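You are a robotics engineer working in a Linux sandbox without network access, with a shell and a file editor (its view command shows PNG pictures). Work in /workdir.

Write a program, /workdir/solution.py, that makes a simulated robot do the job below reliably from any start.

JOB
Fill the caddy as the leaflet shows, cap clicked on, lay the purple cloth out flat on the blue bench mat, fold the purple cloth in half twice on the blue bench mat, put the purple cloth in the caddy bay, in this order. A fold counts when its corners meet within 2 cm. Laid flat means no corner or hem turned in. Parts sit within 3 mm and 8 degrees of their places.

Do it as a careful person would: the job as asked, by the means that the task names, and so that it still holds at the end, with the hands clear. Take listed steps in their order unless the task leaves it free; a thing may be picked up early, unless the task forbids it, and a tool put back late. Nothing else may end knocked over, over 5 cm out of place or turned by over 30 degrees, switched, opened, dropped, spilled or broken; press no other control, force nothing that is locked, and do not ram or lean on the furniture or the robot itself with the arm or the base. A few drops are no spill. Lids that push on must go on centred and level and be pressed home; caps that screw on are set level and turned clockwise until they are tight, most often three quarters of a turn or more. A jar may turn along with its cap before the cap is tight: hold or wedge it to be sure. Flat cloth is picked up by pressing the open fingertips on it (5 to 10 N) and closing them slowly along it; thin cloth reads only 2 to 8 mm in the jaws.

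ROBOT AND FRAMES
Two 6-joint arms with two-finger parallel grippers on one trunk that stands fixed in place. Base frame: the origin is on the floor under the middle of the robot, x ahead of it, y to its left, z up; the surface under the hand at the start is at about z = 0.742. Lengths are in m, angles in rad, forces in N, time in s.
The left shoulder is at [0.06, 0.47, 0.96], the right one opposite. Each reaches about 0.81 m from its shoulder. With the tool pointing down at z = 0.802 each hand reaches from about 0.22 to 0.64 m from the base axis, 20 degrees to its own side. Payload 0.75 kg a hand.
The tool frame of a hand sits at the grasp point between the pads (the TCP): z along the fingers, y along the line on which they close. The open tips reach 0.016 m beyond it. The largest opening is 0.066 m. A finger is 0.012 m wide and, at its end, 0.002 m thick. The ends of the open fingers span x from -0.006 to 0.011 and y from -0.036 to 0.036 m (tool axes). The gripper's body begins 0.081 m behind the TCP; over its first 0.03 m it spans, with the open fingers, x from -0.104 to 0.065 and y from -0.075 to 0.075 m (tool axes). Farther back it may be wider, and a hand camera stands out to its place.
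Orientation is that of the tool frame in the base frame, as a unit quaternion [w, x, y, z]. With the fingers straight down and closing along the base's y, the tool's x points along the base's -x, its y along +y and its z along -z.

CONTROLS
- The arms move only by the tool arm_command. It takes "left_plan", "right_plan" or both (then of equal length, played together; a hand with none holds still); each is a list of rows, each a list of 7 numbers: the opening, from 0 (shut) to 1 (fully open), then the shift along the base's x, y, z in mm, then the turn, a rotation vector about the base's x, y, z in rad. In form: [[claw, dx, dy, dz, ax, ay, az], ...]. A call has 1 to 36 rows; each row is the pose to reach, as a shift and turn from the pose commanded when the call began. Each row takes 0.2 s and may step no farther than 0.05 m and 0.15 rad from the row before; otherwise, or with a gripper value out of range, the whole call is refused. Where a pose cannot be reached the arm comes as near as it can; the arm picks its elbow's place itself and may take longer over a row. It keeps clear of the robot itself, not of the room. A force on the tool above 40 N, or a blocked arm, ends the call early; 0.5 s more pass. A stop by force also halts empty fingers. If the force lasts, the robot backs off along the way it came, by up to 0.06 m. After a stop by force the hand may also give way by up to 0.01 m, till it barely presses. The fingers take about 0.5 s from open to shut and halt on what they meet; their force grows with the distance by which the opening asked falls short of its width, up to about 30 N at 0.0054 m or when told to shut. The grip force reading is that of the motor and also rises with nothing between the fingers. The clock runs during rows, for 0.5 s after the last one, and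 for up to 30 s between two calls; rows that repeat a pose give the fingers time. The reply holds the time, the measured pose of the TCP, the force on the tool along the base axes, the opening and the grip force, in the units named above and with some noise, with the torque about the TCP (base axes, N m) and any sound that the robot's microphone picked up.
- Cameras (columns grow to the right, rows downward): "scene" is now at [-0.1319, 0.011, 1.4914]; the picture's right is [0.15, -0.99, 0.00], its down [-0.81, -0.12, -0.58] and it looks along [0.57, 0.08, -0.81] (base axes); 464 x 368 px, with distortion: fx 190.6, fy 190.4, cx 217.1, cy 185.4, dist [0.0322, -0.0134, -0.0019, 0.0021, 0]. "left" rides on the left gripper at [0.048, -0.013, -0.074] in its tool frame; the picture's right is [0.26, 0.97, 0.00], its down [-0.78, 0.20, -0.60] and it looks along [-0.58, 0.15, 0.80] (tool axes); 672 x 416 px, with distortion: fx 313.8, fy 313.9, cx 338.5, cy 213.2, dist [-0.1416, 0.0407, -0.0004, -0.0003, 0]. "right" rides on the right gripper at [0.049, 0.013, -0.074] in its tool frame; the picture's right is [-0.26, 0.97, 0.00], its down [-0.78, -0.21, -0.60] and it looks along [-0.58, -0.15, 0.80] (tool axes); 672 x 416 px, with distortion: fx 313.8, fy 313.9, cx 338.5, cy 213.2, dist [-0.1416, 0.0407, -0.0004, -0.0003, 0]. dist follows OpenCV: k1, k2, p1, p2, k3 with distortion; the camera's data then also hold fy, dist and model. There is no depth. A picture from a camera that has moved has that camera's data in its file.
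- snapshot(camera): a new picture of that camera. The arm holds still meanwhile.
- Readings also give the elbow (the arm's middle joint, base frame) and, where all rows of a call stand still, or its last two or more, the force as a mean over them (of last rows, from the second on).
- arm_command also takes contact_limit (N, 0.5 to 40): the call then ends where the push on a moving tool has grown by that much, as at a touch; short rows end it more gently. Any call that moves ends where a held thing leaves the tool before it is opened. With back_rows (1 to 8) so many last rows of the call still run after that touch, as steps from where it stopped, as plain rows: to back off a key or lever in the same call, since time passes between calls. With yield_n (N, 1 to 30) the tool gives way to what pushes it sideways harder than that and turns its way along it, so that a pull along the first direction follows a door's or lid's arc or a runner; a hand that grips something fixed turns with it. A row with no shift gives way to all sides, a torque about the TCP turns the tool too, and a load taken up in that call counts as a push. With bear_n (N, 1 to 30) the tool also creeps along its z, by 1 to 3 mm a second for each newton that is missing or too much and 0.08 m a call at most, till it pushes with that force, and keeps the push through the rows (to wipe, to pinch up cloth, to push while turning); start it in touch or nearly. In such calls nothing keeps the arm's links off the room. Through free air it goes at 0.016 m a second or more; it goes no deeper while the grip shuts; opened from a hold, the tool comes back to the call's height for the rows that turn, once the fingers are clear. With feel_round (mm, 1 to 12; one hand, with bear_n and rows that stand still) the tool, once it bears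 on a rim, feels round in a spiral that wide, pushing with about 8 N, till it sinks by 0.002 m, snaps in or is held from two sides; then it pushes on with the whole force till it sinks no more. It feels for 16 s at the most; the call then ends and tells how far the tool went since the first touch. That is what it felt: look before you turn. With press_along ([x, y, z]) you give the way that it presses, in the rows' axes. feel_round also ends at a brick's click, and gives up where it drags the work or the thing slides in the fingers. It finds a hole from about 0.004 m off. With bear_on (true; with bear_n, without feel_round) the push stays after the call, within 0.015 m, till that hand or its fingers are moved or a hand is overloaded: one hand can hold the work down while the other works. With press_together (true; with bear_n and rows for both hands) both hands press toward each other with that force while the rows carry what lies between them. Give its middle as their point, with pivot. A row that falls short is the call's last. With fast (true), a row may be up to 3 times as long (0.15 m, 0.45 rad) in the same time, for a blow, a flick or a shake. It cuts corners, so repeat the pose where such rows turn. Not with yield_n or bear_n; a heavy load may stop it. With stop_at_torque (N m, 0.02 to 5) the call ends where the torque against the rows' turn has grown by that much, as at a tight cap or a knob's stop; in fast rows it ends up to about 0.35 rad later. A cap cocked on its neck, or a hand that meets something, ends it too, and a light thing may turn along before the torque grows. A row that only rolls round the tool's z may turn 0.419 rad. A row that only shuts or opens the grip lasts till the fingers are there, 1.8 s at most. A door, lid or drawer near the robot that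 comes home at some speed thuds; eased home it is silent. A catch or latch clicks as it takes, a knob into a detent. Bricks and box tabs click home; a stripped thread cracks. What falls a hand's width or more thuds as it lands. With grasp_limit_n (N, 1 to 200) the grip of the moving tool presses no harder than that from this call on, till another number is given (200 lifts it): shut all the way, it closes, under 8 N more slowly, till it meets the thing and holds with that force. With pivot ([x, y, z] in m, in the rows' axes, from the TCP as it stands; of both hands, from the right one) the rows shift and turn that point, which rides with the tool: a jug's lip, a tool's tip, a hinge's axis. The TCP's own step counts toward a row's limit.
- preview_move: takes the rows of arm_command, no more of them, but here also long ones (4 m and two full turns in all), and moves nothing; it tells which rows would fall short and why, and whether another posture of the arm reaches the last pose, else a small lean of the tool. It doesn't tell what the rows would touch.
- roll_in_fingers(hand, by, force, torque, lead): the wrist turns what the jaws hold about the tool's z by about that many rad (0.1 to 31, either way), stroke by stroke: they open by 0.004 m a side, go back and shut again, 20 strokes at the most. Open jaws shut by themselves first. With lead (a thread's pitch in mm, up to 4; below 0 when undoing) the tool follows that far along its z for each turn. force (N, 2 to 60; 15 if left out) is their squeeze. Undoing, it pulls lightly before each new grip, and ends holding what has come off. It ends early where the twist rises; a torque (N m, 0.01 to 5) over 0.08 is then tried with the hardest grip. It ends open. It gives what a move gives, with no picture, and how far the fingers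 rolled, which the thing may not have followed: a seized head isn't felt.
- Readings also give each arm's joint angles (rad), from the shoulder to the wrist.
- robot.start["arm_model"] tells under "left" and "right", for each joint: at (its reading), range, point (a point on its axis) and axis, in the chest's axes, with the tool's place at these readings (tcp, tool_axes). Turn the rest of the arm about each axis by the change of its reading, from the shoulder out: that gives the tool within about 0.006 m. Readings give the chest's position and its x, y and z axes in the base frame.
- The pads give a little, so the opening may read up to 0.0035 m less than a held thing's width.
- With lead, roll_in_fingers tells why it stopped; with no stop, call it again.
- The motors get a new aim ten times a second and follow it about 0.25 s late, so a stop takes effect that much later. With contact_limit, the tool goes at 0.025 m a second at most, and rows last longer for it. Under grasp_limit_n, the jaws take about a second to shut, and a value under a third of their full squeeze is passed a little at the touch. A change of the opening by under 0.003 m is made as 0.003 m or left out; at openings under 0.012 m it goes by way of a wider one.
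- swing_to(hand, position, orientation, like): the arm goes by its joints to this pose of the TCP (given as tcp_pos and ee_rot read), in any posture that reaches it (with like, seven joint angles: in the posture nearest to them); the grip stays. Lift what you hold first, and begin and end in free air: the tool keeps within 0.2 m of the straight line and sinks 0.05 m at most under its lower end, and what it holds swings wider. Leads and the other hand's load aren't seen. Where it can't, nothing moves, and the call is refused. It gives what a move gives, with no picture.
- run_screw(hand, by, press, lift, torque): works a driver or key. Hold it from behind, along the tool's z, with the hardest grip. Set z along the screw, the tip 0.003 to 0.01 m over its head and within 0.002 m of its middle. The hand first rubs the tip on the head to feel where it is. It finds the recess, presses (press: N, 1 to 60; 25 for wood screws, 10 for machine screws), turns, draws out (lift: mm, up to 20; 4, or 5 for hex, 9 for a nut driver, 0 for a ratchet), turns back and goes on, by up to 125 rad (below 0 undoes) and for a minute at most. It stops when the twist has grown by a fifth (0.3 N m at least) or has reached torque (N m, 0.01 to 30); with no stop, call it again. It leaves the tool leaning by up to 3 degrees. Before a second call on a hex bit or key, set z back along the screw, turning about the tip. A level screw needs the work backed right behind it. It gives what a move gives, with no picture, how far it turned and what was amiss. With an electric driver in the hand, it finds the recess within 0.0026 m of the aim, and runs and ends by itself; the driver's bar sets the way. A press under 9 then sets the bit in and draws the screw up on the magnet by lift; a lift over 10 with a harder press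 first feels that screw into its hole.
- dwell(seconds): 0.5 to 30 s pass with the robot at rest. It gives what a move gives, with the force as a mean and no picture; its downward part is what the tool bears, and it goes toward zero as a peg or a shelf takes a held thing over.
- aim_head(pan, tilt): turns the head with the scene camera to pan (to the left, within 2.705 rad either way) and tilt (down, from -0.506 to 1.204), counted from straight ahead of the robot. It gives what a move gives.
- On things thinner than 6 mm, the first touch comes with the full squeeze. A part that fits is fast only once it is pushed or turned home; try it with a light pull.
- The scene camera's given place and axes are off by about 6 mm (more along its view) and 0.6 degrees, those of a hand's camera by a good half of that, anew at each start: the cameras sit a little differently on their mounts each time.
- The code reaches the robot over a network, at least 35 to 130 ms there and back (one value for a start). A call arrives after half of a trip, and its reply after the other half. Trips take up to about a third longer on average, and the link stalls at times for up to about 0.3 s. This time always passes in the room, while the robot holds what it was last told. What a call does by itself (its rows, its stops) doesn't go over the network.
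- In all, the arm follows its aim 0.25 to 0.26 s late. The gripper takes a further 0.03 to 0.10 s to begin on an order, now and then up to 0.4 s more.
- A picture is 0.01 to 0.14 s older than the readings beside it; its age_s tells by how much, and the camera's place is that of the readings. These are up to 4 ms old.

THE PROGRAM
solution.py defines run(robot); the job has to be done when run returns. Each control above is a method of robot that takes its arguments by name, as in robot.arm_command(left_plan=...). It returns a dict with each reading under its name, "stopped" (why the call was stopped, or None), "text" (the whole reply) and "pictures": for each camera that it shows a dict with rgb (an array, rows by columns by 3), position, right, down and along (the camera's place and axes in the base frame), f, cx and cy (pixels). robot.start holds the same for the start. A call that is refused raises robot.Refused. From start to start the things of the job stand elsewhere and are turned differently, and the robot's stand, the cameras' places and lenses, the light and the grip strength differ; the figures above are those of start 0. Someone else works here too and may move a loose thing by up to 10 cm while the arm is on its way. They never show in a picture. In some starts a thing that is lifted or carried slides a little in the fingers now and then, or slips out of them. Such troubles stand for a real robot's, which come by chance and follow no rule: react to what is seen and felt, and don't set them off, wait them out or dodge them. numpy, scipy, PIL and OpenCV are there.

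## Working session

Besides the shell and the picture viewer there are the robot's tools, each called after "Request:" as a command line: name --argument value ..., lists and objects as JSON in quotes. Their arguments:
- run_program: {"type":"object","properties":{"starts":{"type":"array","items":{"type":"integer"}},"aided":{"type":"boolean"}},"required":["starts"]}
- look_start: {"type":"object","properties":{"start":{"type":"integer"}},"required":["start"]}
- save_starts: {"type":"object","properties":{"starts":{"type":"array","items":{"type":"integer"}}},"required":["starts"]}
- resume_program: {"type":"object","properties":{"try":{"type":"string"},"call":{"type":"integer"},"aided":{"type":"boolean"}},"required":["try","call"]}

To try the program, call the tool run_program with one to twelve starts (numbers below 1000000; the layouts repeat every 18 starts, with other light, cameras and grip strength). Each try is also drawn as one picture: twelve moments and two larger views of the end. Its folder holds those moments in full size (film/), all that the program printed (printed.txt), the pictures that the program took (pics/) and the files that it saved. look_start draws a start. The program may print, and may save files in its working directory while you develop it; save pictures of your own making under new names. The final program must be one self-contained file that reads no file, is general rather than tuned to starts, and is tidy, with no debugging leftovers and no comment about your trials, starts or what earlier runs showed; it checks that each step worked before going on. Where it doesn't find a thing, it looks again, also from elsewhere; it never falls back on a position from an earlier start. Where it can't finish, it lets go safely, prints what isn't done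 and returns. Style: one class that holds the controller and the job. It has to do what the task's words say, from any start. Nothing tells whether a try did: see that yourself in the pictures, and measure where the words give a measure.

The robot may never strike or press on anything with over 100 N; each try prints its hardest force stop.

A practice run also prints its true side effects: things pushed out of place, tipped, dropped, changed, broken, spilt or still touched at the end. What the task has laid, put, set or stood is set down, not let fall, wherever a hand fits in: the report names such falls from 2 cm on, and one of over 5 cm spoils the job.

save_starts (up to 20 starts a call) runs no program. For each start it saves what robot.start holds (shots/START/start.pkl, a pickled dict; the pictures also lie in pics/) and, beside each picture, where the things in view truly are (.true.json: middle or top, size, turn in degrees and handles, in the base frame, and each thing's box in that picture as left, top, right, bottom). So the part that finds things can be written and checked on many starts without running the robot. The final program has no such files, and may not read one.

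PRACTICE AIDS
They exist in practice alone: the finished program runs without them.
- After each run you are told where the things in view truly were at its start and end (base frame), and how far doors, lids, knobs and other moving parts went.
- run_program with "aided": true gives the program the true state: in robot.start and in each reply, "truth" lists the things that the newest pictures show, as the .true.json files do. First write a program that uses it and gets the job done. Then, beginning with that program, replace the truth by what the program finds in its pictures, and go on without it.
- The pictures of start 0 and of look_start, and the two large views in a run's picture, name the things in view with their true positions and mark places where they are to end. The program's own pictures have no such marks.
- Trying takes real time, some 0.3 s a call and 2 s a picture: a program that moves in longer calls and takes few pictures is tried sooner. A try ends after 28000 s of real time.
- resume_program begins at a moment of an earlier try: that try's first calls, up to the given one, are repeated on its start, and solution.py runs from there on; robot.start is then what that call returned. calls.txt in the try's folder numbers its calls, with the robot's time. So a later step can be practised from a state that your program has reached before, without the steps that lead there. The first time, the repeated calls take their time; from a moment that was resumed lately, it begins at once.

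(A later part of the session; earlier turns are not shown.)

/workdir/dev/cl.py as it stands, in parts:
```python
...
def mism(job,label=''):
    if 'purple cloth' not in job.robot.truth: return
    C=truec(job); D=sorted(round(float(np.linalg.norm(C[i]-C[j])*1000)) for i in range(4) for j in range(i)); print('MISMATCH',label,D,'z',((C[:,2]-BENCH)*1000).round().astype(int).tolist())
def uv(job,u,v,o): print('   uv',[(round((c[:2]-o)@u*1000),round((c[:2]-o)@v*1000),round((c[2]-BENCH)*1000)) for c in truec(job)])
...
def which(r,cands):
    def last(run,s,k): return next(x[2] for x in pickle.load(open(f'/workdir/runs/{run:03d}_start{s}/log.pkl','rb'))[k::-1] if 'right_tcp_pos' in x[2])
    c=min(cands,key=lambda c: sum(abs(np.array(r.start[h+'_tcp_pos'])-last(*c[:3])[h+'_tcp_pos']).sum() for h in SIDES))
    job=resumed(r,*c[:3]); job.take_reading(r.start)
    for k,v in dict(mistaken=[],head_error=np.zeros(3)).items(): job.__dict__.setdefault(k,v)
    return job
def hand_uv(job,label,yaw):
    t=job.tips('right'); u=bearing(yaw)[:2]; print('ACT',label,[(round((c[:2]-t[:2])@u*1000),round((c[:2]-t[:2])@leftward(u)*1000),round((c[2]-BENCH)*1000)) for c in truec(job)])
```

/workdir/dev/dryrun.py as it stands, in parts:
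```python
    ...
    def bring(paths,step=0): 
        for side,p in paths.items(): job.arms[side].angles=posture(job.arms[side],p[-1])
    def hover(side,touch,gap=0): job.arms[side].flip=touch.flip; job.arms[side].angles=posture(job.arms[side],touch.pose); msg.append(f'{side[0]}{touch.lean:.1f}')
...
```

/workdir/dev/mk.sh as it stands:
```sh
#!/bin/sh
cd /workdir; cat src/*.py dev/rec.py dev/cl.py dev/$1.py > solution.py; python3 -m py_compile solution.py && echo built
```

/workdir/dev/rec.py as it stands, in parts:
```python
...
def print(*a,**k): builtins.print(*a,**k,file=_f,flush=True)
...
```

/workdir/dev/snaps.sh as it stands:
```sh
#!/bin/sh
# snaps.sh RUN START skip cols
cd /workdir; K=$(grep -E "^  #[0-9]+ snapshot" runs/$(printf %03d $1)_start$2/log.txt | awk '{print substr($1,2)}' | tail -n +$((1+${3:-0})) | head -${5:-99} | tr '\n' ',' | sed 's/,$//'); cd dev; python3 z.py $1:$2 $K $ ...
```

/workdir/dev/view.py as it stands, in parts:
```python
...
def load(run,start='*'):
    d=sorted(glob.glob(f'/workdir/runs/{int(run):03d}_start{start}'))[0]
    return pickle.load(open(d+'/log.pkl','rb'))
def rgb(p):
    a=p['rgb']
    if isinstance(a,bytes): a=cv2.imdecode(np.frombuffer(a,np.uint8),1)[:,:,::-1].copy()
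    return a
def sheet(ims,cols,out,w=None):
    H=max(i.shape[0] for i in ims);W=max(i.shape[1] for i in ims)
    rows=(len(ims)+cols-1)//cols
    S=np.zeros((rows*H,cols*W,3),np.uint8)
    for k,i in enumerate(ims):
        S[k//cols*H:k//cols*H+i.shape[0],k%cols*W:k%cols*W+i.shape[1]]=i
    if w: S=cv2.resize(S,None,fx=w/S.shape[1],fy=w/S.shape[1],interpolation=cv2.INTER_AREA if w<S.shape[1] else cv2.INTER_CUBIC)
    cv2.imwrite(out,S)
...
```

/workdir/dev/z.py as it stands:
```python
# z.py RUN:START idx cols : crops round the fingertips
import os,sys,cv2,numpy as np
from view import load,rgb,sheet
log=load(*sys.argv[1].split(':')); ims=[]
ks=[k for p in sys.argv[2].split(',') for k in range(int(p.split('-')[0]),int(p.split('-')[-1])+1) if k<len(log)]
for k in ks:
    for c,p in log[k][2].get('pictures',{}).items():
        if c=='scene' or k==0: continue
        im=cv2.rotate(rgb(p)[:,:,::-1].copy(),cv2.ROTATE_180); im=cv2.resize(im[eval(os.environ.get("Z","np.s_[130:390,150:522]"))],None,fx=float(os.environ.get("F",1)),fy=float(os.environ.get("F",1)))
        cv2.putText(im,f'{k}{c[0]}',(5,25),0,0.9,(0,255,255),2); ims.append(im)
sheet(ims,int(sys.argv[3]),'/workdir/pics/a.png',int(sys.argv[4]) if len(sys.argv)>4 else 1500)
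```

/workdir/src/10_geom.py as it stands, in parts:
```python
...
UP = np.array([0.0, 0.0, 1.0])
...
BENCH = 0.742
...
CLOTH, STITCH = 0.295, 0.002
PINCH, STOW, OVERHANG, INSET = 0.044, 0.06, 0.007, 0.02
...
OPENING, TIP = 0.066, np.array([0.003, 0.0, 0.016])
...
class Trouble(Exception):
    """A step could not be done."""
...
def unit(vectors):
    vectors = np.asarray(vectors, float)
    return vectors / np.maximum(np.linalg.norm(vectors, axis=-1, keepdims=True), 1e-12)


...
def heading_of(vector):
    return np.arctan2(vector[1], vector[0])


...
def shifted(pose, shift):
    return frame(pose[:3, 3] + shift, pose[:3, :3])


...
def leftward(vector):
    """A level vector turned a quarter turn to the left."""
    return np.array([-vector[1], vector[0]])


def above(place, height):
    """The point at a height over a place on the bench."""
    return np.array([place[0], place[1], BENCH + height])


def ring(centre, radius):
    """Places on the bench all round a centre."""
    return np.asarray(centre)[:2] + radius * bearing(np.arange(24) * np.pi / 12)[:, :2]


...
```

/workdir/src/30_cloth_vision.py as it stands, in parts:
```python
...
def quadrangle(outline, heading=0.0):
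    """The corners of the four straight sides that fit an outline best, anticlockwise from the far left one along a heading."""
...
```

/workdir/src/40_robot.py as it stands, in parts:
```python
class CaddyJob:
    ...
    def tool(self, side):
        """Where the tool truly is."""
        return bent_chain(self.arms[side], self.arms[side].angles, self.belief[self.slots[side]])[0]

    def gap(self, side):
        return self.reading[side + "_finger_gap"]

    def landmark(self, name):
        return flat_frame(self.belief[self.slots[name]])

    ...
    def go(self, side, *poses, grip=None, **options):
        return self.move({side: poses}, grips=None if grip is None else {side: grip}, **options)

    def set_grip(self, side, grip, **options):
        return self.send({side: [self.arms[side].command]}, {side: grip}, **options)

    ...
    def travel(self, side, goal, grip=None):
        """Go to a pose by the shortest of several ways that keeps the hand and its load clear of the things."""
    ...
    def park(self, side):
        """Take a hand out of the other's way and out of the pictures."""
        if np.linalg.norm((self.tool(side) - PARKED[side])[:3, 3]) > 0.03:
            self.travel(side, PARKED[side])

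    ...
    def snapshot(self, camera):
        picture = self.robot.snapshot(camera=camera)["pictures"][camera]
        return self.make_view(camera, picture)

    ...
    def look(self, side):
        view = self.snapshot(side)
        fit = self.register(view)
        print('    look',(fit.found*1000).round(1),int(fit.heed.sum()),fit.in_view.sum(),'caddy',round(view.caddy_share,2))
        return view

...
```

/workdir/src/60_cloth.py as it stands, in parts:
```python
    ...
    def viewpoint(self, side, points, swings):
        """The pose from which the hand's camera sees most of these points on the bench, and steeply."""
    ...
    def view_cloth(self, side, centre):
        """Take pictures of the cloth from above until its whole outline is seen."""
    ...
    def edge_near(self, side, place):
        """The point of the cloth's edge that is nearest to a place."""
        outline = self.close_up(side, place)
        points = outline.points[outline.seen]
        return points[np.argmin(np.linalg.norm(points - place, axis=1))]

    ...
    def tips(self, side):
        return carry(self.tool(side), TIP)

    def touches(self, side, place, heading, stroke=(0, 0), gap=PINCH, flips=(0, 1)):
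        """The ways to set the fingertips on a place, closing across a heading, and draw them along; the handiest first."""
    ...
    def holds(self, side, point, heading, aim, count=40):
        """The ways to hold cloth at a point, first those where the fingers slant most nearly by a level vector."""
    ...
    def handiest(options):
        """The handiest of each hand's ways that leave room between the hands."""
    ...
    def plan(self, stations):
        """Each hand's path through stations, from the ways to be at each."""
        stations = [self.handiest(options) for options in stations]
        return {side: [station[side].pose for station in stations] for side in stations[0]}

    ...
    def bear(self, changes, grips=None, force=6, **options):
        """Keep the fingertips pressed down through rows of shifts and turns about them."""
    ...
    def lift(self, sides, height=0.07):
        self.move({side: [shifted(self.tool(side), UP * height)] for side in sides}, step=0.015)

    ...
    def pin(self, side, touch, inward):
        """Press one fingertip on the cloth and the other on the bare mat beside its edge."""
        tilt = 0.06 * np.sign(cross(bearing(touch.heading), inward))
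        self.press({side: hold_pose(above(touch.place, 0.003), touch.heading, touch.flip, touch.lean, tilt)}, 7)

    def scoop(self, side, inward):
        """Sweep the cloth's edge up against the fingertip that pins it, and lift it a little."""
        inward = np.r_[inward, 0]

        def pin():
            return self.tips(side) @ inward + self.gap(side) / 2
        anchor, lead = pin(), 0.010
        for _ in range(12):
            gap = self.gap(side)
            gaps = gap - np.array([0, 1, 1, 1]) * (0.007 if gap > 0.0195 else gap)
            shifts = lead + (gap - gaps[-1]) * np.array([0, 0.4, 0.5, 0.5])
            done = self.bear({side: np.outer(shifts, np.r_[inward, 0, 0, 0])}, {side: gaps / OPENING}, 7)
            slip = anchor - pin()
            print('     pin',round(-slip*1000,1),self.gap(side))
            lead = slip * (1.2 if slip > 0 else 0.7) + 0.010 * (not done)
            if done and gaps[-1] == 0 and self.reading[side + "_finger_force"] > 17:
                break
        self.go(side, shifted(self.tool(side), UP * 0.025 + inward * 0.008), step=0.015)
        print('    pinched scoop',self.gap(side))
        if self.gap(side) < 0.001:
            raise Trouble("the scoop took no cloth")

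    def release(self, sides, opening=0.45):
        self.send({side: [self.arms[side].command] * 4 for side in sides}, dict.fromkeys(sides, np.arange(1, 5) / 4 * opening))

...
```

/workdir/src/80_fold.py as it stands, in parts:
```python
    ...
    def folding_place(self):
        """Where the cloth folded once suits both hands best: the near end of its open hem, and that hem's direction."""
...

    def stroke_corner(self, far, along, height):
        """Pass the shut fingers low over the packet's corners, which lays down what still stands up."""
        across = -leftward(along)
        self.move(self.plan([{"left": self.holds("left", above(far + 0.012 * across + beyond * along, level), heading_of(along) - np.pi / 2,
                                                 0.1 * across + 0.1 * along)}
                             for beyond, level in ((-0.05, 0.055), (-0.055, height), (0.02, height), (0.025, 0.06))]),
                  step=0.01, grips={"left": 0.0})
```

View /workdir/pics/a.png

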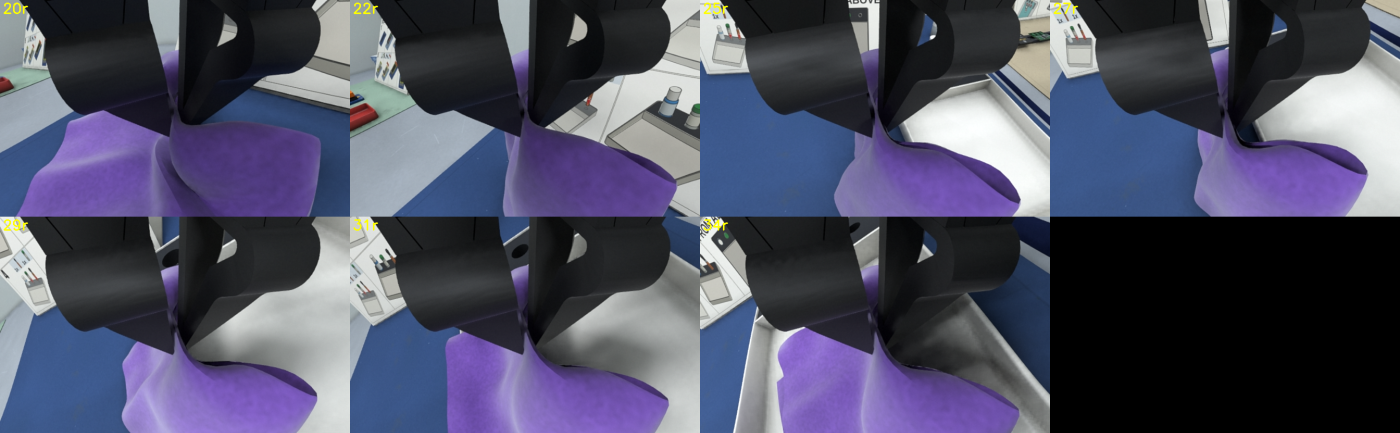

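```bash
cd /workdir && cat > dev/e56.py <<'EOF'
GAP,SIDE,HIGH=0.036,1,0.13
def main(r):
    job=which(r,[(87,2,154),(87,29,152)]); self=job
    near,along=job.folding_place(); o=job.view_cloth('left',job.cloth); Q=quadrangle(o,heading_of(along))
    middle,inward=(Q[2:].mean(0),leftward(unit(Q[3]-Q[2]))) if SIDE==1 else (Q[1:3].mean(0),leftward(unit(Q[2]-Q[1])))
    heading = heading_of(inward) - np.pi / 2
    touch = self.handiest({"right": self.touches("right", middle + (GAP / 2 - OVERHANG) * inward, heading, GAP / 2 * inward, GAP, [0])})["right"]
    self.park("left")
    self.hover("right", touch, GAP)
    touch.place = touch.place + (self.edge_near("right", middle) - middle) @ inward * inward
    self.pin("right", touch, inward)
    self.scoop("right", inward)
    job.look('right')
    hand_uv(job,f'scooped {job.gap("right")} lean {touch.lean:.1f}',heading)
    start, bay, axes = self.tips("right")[:2], self.bay(), self.landmark("caddy")[:2, :2]
    yaw, entry = heading_of(axes[:, 0]), bay + 0.16 * axes[:, 1]
    st = [(self.holds("right", above(start + share * (entry - start), HIGH), heading + share * (yaw - heading), np.zeros(2)),heading + share * (yaw - heading)) for share in (0.05, 0.5, 1)]
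    st += [(self.holds("right", above(bay + along * axes[:, 1], height), yaw, trail * axes[:, 1]),yaw)
                 for along, height, trail in ((0.13, 0.095, 0.2), (0.08, 0.07, 0.45), (0.02, 0.055, 0.5), (-0.03, 0.035, 0.5), (-0.055, 0.02, 0.45))]
    for k,(w,h) in enumerate(st):
        self.bring(self.plan([{"right": w}]))
        if k in(0,2,4,7): hand_uv(job,k,h); job.snapshot('right')
    self.release(["right"], 0.3)
    self.go("right", shifted(self.tool("right"), UP * 0.03 - 0.06 * self.tool("right")[:3, 2]), step=0.015)
    job.travel('right',job.viewpoint('right',ring(bay,0.1),(-0.4,0,0.4)),grip=1.0); job.look('right'); mism(job,'stowed')
EOF
sh dev/mk.sh e56
```

```text
built
```

Request:
resume_program --try "087_start2" --call 154 --aided true

```text
start 2: the program ran to its end; ended at 439 s after 33 calls; force stops 0; side effects: none; picture: runs/095_start2/film.png
truly, at the start (base frame, m): screen cleaner bottle middle [0.667, -0.368, 0.791], turned 75.0 degrees; swab tube middle [0.611, -0.435, 0.784], turned -158.0 degrees; dust brush middle [0.513, -0.465, 0.793], turned -114.0 degrees; spray cap middle [0.558, -0.4, 0.756], turned -14.0 degrees; purple cloth middle [0.383, 0.35, 0.755], its own corners [[0.433, 0.407, 0.746], [0.349, 0.379, 0.741], [0.28, 0.267, 0.741], [0.485, 0.322, 0.741]], 26% lying open; blue bench mat top [0.455, -0.15, 0.742], turned -90.0 degrees; caddy bay top [0.301, -0.335, 0.746], turned -90.0 degrees; cleaning caddy middle [0.335, -0.335, 0.757], turned -90.0 degrees; leaflet middle [0.657, -0.084, 0.875], turned -105.0 degrees
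truly, at the end (base frame, m): screen cleaner bottle middle [0.667, -0.368, 0.791], turned 75.0 degrees; swab tube middle [0.611, -0.435, 0.784], turned -158.0 degrees; dust brush middle [0.513, -0.465, 0.793], turned -114.0 degrees; spray cap middle [0.558, -0.4, 0.756], turned -14.0 degrees; purple cloth middle [0.283, -0.331, 0.751], its own corners [[0.336, -0.248, 0.747], [0.347, -0.263, 0.752], [0.34, -0.254, 0.758], [0.328, -0.248, 0.747]], 26% lying open; blue bench mat top [0.455, -0.15, 0.742], turned -90.0 degrees; caddy bay top [0.301, -0.335, 0.746], turned -90.0 degrees; red scrap tray middle [0.38, 0.57, 0.754], turned -90.0 degrees; cleaning caddy middle [0.335, -0.335, 0.757], turned -90.0 degrees; grey bumper middle [0.313, 0.795, 0.771], turned -90.0 degrees; phone bezel middle [0.38, 0.795, 0.77], turned -90.0 degrees; cracked display middle [0.38, 0.795, 0.768], turned -90.0 degrees; rugged phone body middle [0.38, 0.795, 0.763], turned -90.0 degrees; orange bumper middle [0.446, 0.795, 0.771], turned -90.0 degrees
```

```bash
cd /workdir && grep -E "ACT|MISM|Trouble" runs/095_start2/log.txt; sed -i 's/^GAP,SIDE,HIGH=.*/GAP,SIDE,HIGH=0.04,2,0.13/' dev/e56.py; sh dev/mk.sh e56
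```

```text
ACT scooped 0.0026 lean 0.4 [(60, 122, 1), (64, 108, 5), (53, 119, 11), (60, 113, 1)]
ACT 0 [(60, 31, 1), (62, 21, 13), (53, 32, 3), (56, 26, 1)]
ACT 2 [(31, 37, 1), (36, 29, 9), (23, 41, 1), (20, 35, 1)]
ACT 4 [(27, 118, 1), (36, 111, 1), (30, 122, 6), (15, 113, 1)]
ACT 7 [(39, 143, 5), (49, 127, 10), (43, 137, 16), (31, 143, 5)]
MISMATCH stowed [8, 13, 13, 17, 19, 25] z [5, 10, 16, 5]
built
```

Request:
resume_program --try "087_start2" --call 154 --aided true

```text
start 2: the program ran to its end; ended at 388 s after 4 calls; force stops 0; side effects: none; picture: runs/096_start2/film.png
truly, at the start (base frame, m): screen cleaner bottle middle [0.667, -0.368, 0.791], turned 75.0 degrees; swab tube middle [0.611, -0.435, 0.784], turned -158.0 degrees; dust brush middle [0.513, -0.465, 0.793], turned -114.0 degrees; spray cap middle [0.558, -0.4, 0.756], turned -14.0 degrees; purple cloth middle [0.383, 0.35, 0.755], its own corners [[0.433, 0.407, 0.746], [0.349, 0.379, 0.741], [0.28, 0.267, 0.741], [0.485, 0.322, 0.741]], 26% lying open; blue bench mat top [0.455, -0.15, 0.742], turned -90.0 degrees; caddy bay top [0.301, -0.335, 0.746], turned -90.0 degrees; cleaning caddy middle [0.335, -0.335, 0.757], turned -90.0 degrees; leaflet middle [0.657, -0.084, 0.875], turned -105.0 degrees
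truly, at the end (base frame, m): screen cleaner bottle middle [0.667, -0.368, 0.791], turned 75.0 degrees; swab tube middle [0.611, -0.435, 0.784], turned -158.0 degrees; dust brush middle [0.513, -0.465, 0.793], turned -114.0 degrees; spray cap middle [0.558, -0.4, 0.756], turned -14.0 degrees; purple cloth middle [0.458, 0.047, 0.747], its own corners [[0.448, 0.146, 0.743], [0.462, 0.139, 0.749], [0.447, 0.137, 0.755], [0.453, 0.142, 0.743]], 26% lying open; blue bench mat top [0.455, -0.15, 0.742], turned -90.0 degrees; caddy bay top [0.301, -0.335, 0.746], turned -90.0 degrees; cleaning caddy middle [0.335, -0.335, 0.757], turned -90.0 degrees; leaflet middle [0.657, -0.084, 0.875], turned -105.0 degrees; back cover middle [0.385, -0.755, 0.748], turned -95.0 degrees; slim battery middle [0.53, -0.665, 0.756], turned -90.0 degrees; main board middle [0.53, -0.755, 0.756], turned -90.0 degrees; board rest middle [0.53, -0.755, 0.747], turned -90.0 degrees
<run_path>.Trouble: the hands cannot get there
```

```bash
cd /workdir && grep -E "ACT|MISM|Trouble" runs/096_start2/log.txt
```

```text
    raise Trouble("the hands cannot get there")
<run_path>.Trouble: the hands cannot get there
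```

```bash
cd /workdir && Z="np.s_[0:416,0:672]" sh dev/snaps.sh 95 2 2 4
```

```text
(no output)
```

View /workdir/pics/a.png

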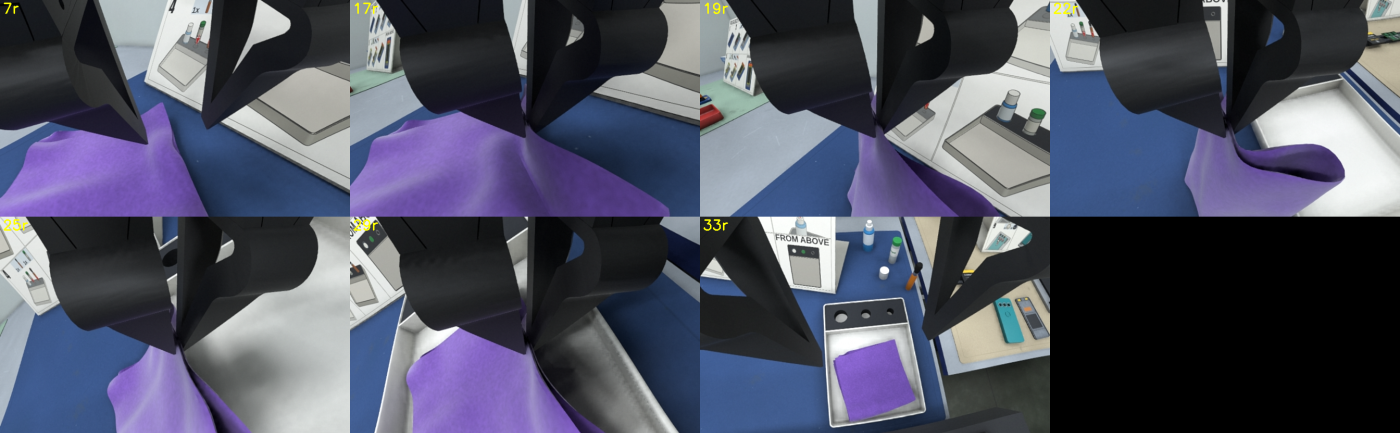

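```bash
cd /workdir && python3 - <<'EOF'
p='src/60_cloth.py'; s=open(p).read()
a=s.index('    def scoop(self'); b=s.index('    def release(self')
s=s[:a]+'''    def sweep(self, side, inward, goal):
        """Move one fingertip along the cloth till the jaws' gap is as asked, while the other stays where it presses."""
        inward, way = np.r_[inward, 0], np.sign(self.gap(side) - goal)

        def pin():
            return self.tips(side) @ inward + self.gap(side) / 2
        anchor, lead = pin(), 0.010 * way
        for _ in range(12):
            gap = self.gap(side)
            last = abs(gap - goal) < (0.0195 if goal == 0 else 0.009)
            gaps = gap - np.array([0, 1, 1, 1]) * (gap - goal if last else 0.007 * way)
            shifts = lead + (gap - gaps[-1]) * np.array([0, 0.4, 0.5, 0.5])
            done = self.bear({side: np.outer(shifts, np.r_[inward, 0, 0, 0])}, {side: gaps / OPENING}, 7)
            slip = anchor - pin()
            print('     pin',round(-slip*1000,1),self.gap(side))
            lead = slip * (1.2 if slip * way > 0 else 0.7) + 0.010 * way * (not done)
            if done and last and (goal > 0 or self.reading[side + "_finger_force"] > 17):
                break

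    def scoop(self, side, inward):
        """Sweep the cloth's edge up against the fingertip that pins it, and lift it a little."""
        self.sweep(side, inward, 0.0)
        self.go(side, shifted(self.tool(side), (*(0.008 * inward), 0.025)), step=0.015)
        print('    pinched scoop',self.gap(side))
        if self.gap(side) < 0.001:
            raise Trouble("the scoop took no cloth")

'''+s[b:]
open(p,'w').write(s)
p='src/80_fold.py'; s=open(p).read()
a=s.index('    def stroke_corner(')
s=s[:a]+'''    def iron_corner(self, far, along):
        """Pin the packet near its open corners and sweep the other fingertip out over them, to lay down what stands up."""
        place = far - 0.012 * leftward(along) - 0.042 * along
        touch = self.handiest({"left": self.touches("left", place, heading_of(along) - np.pi / 2, 0.025 * along, 0.055)})["left"]
        self.hover("left", touch, 0.014, 0.045)
        self.pin("left", touch, -along)
        self.sweep("left", -along, 0.058)
        self.lift(["left"], 0.05)
'''
open(p,'w').write(s)
EOF
cat > dev/e57.py <<'EOF'
def main(r):
    job=which(r,[(87,2,146),(87,29,144)]); self=job
    near,along=job.folding_place(); across=-leftward(along); far=job.cloth-CLOTH/4*(across-along)
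    mism(job,'released'); uv(job,along,across,far)
    job.iron_corner(far,along); job.look('left'); mism(job,'ironed'); uv(job,along,across,far)
EOF
sh dev/mk.sh e57
```

```text
built
```

Request:
resume_program --try "087_start29" --call 144 --aided true

```text
start 29: the program ran to its end; ended at 387 s after 13 calls; force stops 0; side effects: none; picture: runs/097_start29/film.png
truly, at the start (base frame, m): screen cleaner bottle middle [0.661, -0.244, 0.791], turned 107.0 degrees; swab tube middle [0.62, -0.195, 0.784], turned 104.0 degrees; dust brush middle [0.663, -0.35, 0.793], turned -111.0 degrees; spray cap middle [0.616, -0.41, 0.756], turned -122.0 degrees; purple cloth middle [0.493, 0.431, 0.755], its own corners [[0.548, 0.485, 0.748], [0.464, 0.466, 0.741], [0.383, 0.352, 0.741], [0.604, 0.406, 0.741]], 30% lying open; blue bench mat top [0.555, -0.1, 0.742], turned -90.0 degrees; caddy bay top [0.401, -0.285, 0.746], turned -90.0 degrees; cleaning caddy middle [0.435, -0.285, 0.757], turned -90.0 degrees
truly, at the end (base frame, m): screen cleaner bottle middle [0.661, -0.244, 0.791], turned 107.0 degrees; swab tube middle [0.62, -0.195, 0.784], turned 104.0 degrees; dust brush middle [0.663, -0.35, 0.793], turned -111.0 degrees; spray cap middle [0.616, -0.41, 0.756], turned -122.0 degrees; purple cloth middle [0.511, 0.058, 0.748], its own corners [[0.54, 0.15, 0.743], [0.543, 0.154, 0.758], [0.542, 0.154, 0.76], [0.526, 0.137, 0.743]], 28% lying open; blue bench mat top [0.555, -0.1, 0.742], turned -90.0 degrees; caddy bay top [0.401, -0.285, 0.746], turned -90.0 degrees; leaflet middle [0.821, -0.093, 0.875], turned -91.0 degrees; cleaning caddy middle [0.435, -0.285, 0.757], turned -90.0 degrees
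```

```bash
cd /workdir && grep -E "ACT|MISM|Trouble|uv| pin |down" runs/097_start29/log.txt
```

```text
MISMATCH released [4, 4, 22, 22, 26, 26] z [2, 19, 22, 1]
   uv [(-2, 13, 2), (-16, 12, 19), (-18, 11, 22), (-4, 16, 1)]
     down [array([-0.2, -1. ,  1.2])]
     pin 0.1 0.0202
     pin 2.4 0.0265
     pin 1.3 0.0328
     pin 0.3 0.0393
     pin -1.9 0.0456
     pin -1.5 0.0521
     pin -3.7 0.0575
MISMATCH ironed [2, 16, 18, 19, 28, 29] z [1, 16, 18, 1]
   uv [(27, 22, 1), (32, 20, 16), (31, 20, 18), (8, 24, 1)]
```

```bash
cd /workdir && cut -c1-170 runs/097_start29/log.txt | grep "#" | head -14; cd dev; python3 - <<'EOF'
import cv2,numpy as np
from view import load,rgb,sheet
ims=[]
for run,k in (('087',144),('087',147),('097',13)):
    p=load(run,'29')[k][2]['pictures']['left']; ims.append(cv2.rotate(rgb(p)[:,:,::-1].copy(),cv2.ROTATE_180))
ims=[cv2.resize(im[120:416,150:560],None,fx=1.5,fy=1.5) for im in ims]
sheet(ims,3,'/workdir/pics/a.png',1500)
EOF
```

```text
  #1 t=369.4 arm_command l n=10 p=[0.485, 0.1096, 0.8076] F=[5.4, -3.6, -2.4] gap=0.0139 gf=0.1  w=1.9 
  #2 t=371.1 arm_command l n=5 p=[0.4831, 0.1074, 0.7773] F=[-1.2, -0.1, 0.5] gap=0.0139 gf=0.1  w=1.2 
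  #3 t=373.0 arm_command l n=6 p=[0.4835, 0.1076, 0.7625] F=[-5.2, 4.2, 9.2] gap=0.0139 gf=0.1  w=2.8 
  #4 t=374.5 arm_command l n=4 p=[0.4836, 0.1075, 0.7625] F=[-4.9, 3.3, 9.5] gap=0.0137 gf=0.1 {'bear_n': 7, 'press_along': [0, 0, -1]} w=3.3 
  #5 t=375.9 arm_command l n=4 p=[0.4884, 0.1064, 0.7632] F=[-4.9, 0.8, 8.0] gap=0.0202 gf=0.0 {'bear_n': 7, 'press_along': [0, 0, -1]} w=3.4 
  #6 t=377.4 arm_command l n=4 p=[0.4895, 0.1062, 0.7635] F=[-6.3, 0.9, 7.0] gap=0.0265 gf=0.0 {'bear_n': 7, 'press_along': [0, 0, -1]} w=3.9 
  #7 t=378.9 arm_command l n=4 p=[0.4936, 0.1081, 0.7635] F=[-5.6, 0.7, 8.7] gap=0.0328 gf=0.1 {'bear_n': 7, 'press_along': [0, 0, -1]} w=4.1 
  #8 t=380.3 arm_command l n=4 p=[0.4974, 0.11, 0.7635] F=[-7.7, 1.0, 8.1] gap=0.0393 gf=0.2 {'bear_n': 7, 'press_along': [0, 0, -1]} w=4.7 
  #9 t=381.8 arm_command l n=4 p=[0.5016, 0.1135, 0.7635] F=[-7.4, 2.6, 8.0] gap=0.0456 gf=0.0 {'bear_n': 7, 'press_along': [0, 0, -1]} w=5.0 
  #10 t=383.3 arm_command l n=4 p=[0.5039, 0.1152, 0.7639] F=[-5.5, 0.8, 7.1] gap=0.0521 gf=0.1 {'bear_n': 7, 'press_along': [0, 0, -1]} w=3.9 
  #11 t=384.7 arm_command l n=4 p=[0.508, 0.1181, 0.7639] F=[-7.0, 1.6, 9.3] gap=0.0575 gf=0.1 {'bear_n': 7, 'press_along': [0, 0, -1]} w=3.6 
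  #12 t=386.6 arm_command l n=6 p=[0.5062, 0.1204, 0.8094] F=[-0.1, -0.6, -2.4] gap=0.0582 gf=0.0  w=3.1 
  #13 snapshot {'camera': 'left'}
```

View /workdir/pics/a.png

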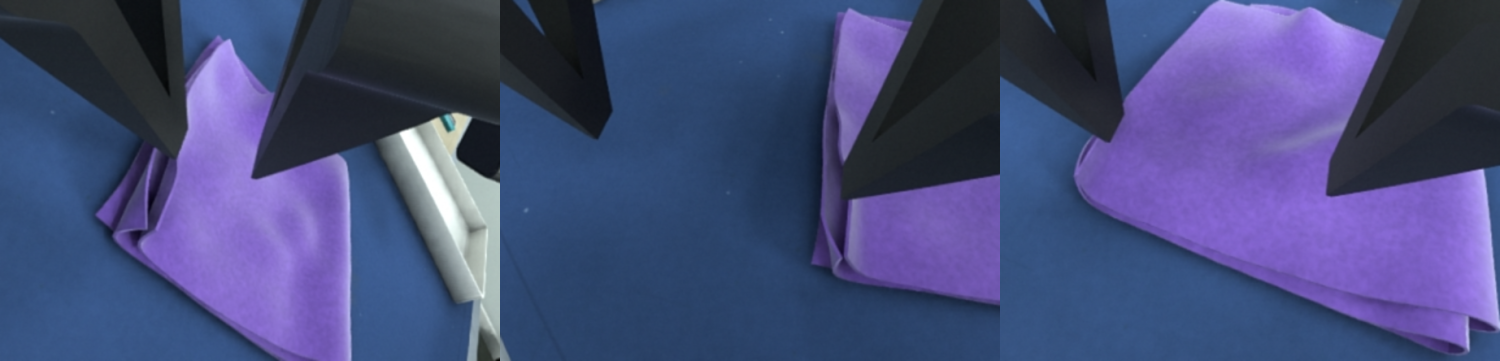

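```bash
cd /workdir && cat > dev/e57.py <<'EOF'
def main(r):
    job=which(r,[(87,2,146),(87,29,144)]); self=job
    near,along=job.folding_place(); across=-leftward(along); far=job.cloth-CLOTH/4*(across-along)
    mism(job,'released'); uv(job,along,across,far)
    far=far+across*0.012
    def at(beyond,level,side=0.006): return self.holds("left", above(far + side * across + beyond * along, level), heading_of(along) - np.pi / 2, 0.1 * across + 0.1 * along)[0].pose
    job.go('left',at(-0.04,0.04),grip=0.0)
    for b,l in ((-0.036,0.012),(-0.02,0.011),(-0.008,0.009)):
        job.go('left',at(b,l),step=0.008); t=job.tips('left'); print('ACT',round((t[:2]-far)@along*1000),round((t[:2]-far)@across*1000),round((t[2]-BENCH)*1000)); uv(job,along,across,far)
    job.look('left')
    job.go('left',at(-0.006,-0.004),step=0.008,free=False); job.bear({'left':np.zeros((4,6))},force=7); t=job.tips('left'); print('ACT',round((t[:2]-far)@along*1000),round((t[:2]-far)@across*1000),round((t[2]-BENCH)*1000)); uv(job,along,across,far)
    job.lift(['left'],0.04); uv(job,along,across,far); job.set_grip('left',1.0)
    job.look('left'); mism(job,'ironed'); uv(job,along,across,far)
EOF
sh dev/mk.sh e57
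```

```text
built
```

Request:
resume_program --try "087_start29" --call 144 --aided true

```text
start 29: the program ran to its end; ended at 381 s after 10 calls; force stops 0; side effects: none; picture: runs/098_start29/film.png
truly, at the start (base frame, m): screen cleaner bottle middle [0.661, -0.244, 0.791], turned 107.0 degrees; swab tube middle [0.62, -0.195, 0.784], turned 104.0 degrees; dust brush middle [0.663, -0.35, 0.793], turned -111.0 degrees; spray cap middle [0.616, -0.41, 0.756], turned -122.0 degrees; purple cloth middle [0.493, 0.431, 0.755], its own corners [[0.548, 0.485, 0.748], [0.464, 0.466, 0.741], [0.383, 0.352, 0.741], [0.604, 0.406, 0.741]], 30% lying open; blue bench mat top [0.555, -0.1, 0.742], turned -90.0 degrees; caddy bay top [0.401, -0.285, 0.746], turned -90.0 degrees; cleaning caddy middle [0.435, -0.285, 0.757], turned -90.0 degrees
truly, at the end (base frame, m): screen cleaner bottle middle [0.661, -0.244, 0.791], turned 107.0 degrees; swab tube middle [0.62, -0.195, 0.784], turned 104.0 degrees; dust brush middle [0.663, -0.35, 0.793], turned -111.0 degrees; spray cap middle [0.616, -0.41, 0.756], turned -122.0 degrees; purple cloth middle [0.493, 0.045, 0.747], its own corners [[0.511, 0.14, 0.744], [0.511, 0.143, 0.757], [0.509, 0.14, 0.756], [0.51, 0.136, 0.743]], 26% lying open; blue bench mat top [0.555, -0.1, 0.742], turned -90.0 degrees; caddy bay top [0.401, -0.285, 0.746], turned -90.0 degrees; leaflet middle [0.821, -0.093, 0.875], turned -91.0 degrees; cleaning caddy middle [0.435, -0.285, 0.757], turned -90.0 degrees
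```

```bash
cd /workdir && grep -E "ACT|MISM|Trouble|uv| pin |down" runs/098_start29/log.txt;  Z="np.s_[120:416,150:560]" F=1.5 sh dev/snaps.sh 98 29 0 2
```

```text
MISMATCH released [4, 4, 22, 22, 26, 26] z [2, 19, 22, 1]
   uv [(-2, 13, 2), (-16, 12, 19), (-18, 11, 22), (-4, 16, 1)]
ACT -36 5 14
   uv [(-2, 1, 2), (-16, 0, 19), (-18, -1, 22), (-4, 4, 1)]
ACT -23 6 11
   uv [(-2, 1, 2), (-12, -1, 19), (-12, 0, 21), (-4, 4, 1)]
ACT -8 6 8
   uv [(-2, 1, 2), (3, -3, 5), (-3, -1, 5), (-4, 4, 1)]
ACT -5 10 4
   uv [(-2, 1, 1), (4, -1, 1), (1, 4, 2), (-4, 4, 0)]
   uv [(-2, 1, 2), (0, -2, 15), (-4, 0, 14), (-5, 4, 1)]
MISMATCH ironed [4, 4, 12, 13, 14, 16] z [2, 15, 14, 1]
   uv [(-2, 1, 2), (0, -2, 15), (-4, 0, 14), (-5, 4, 1)]
```

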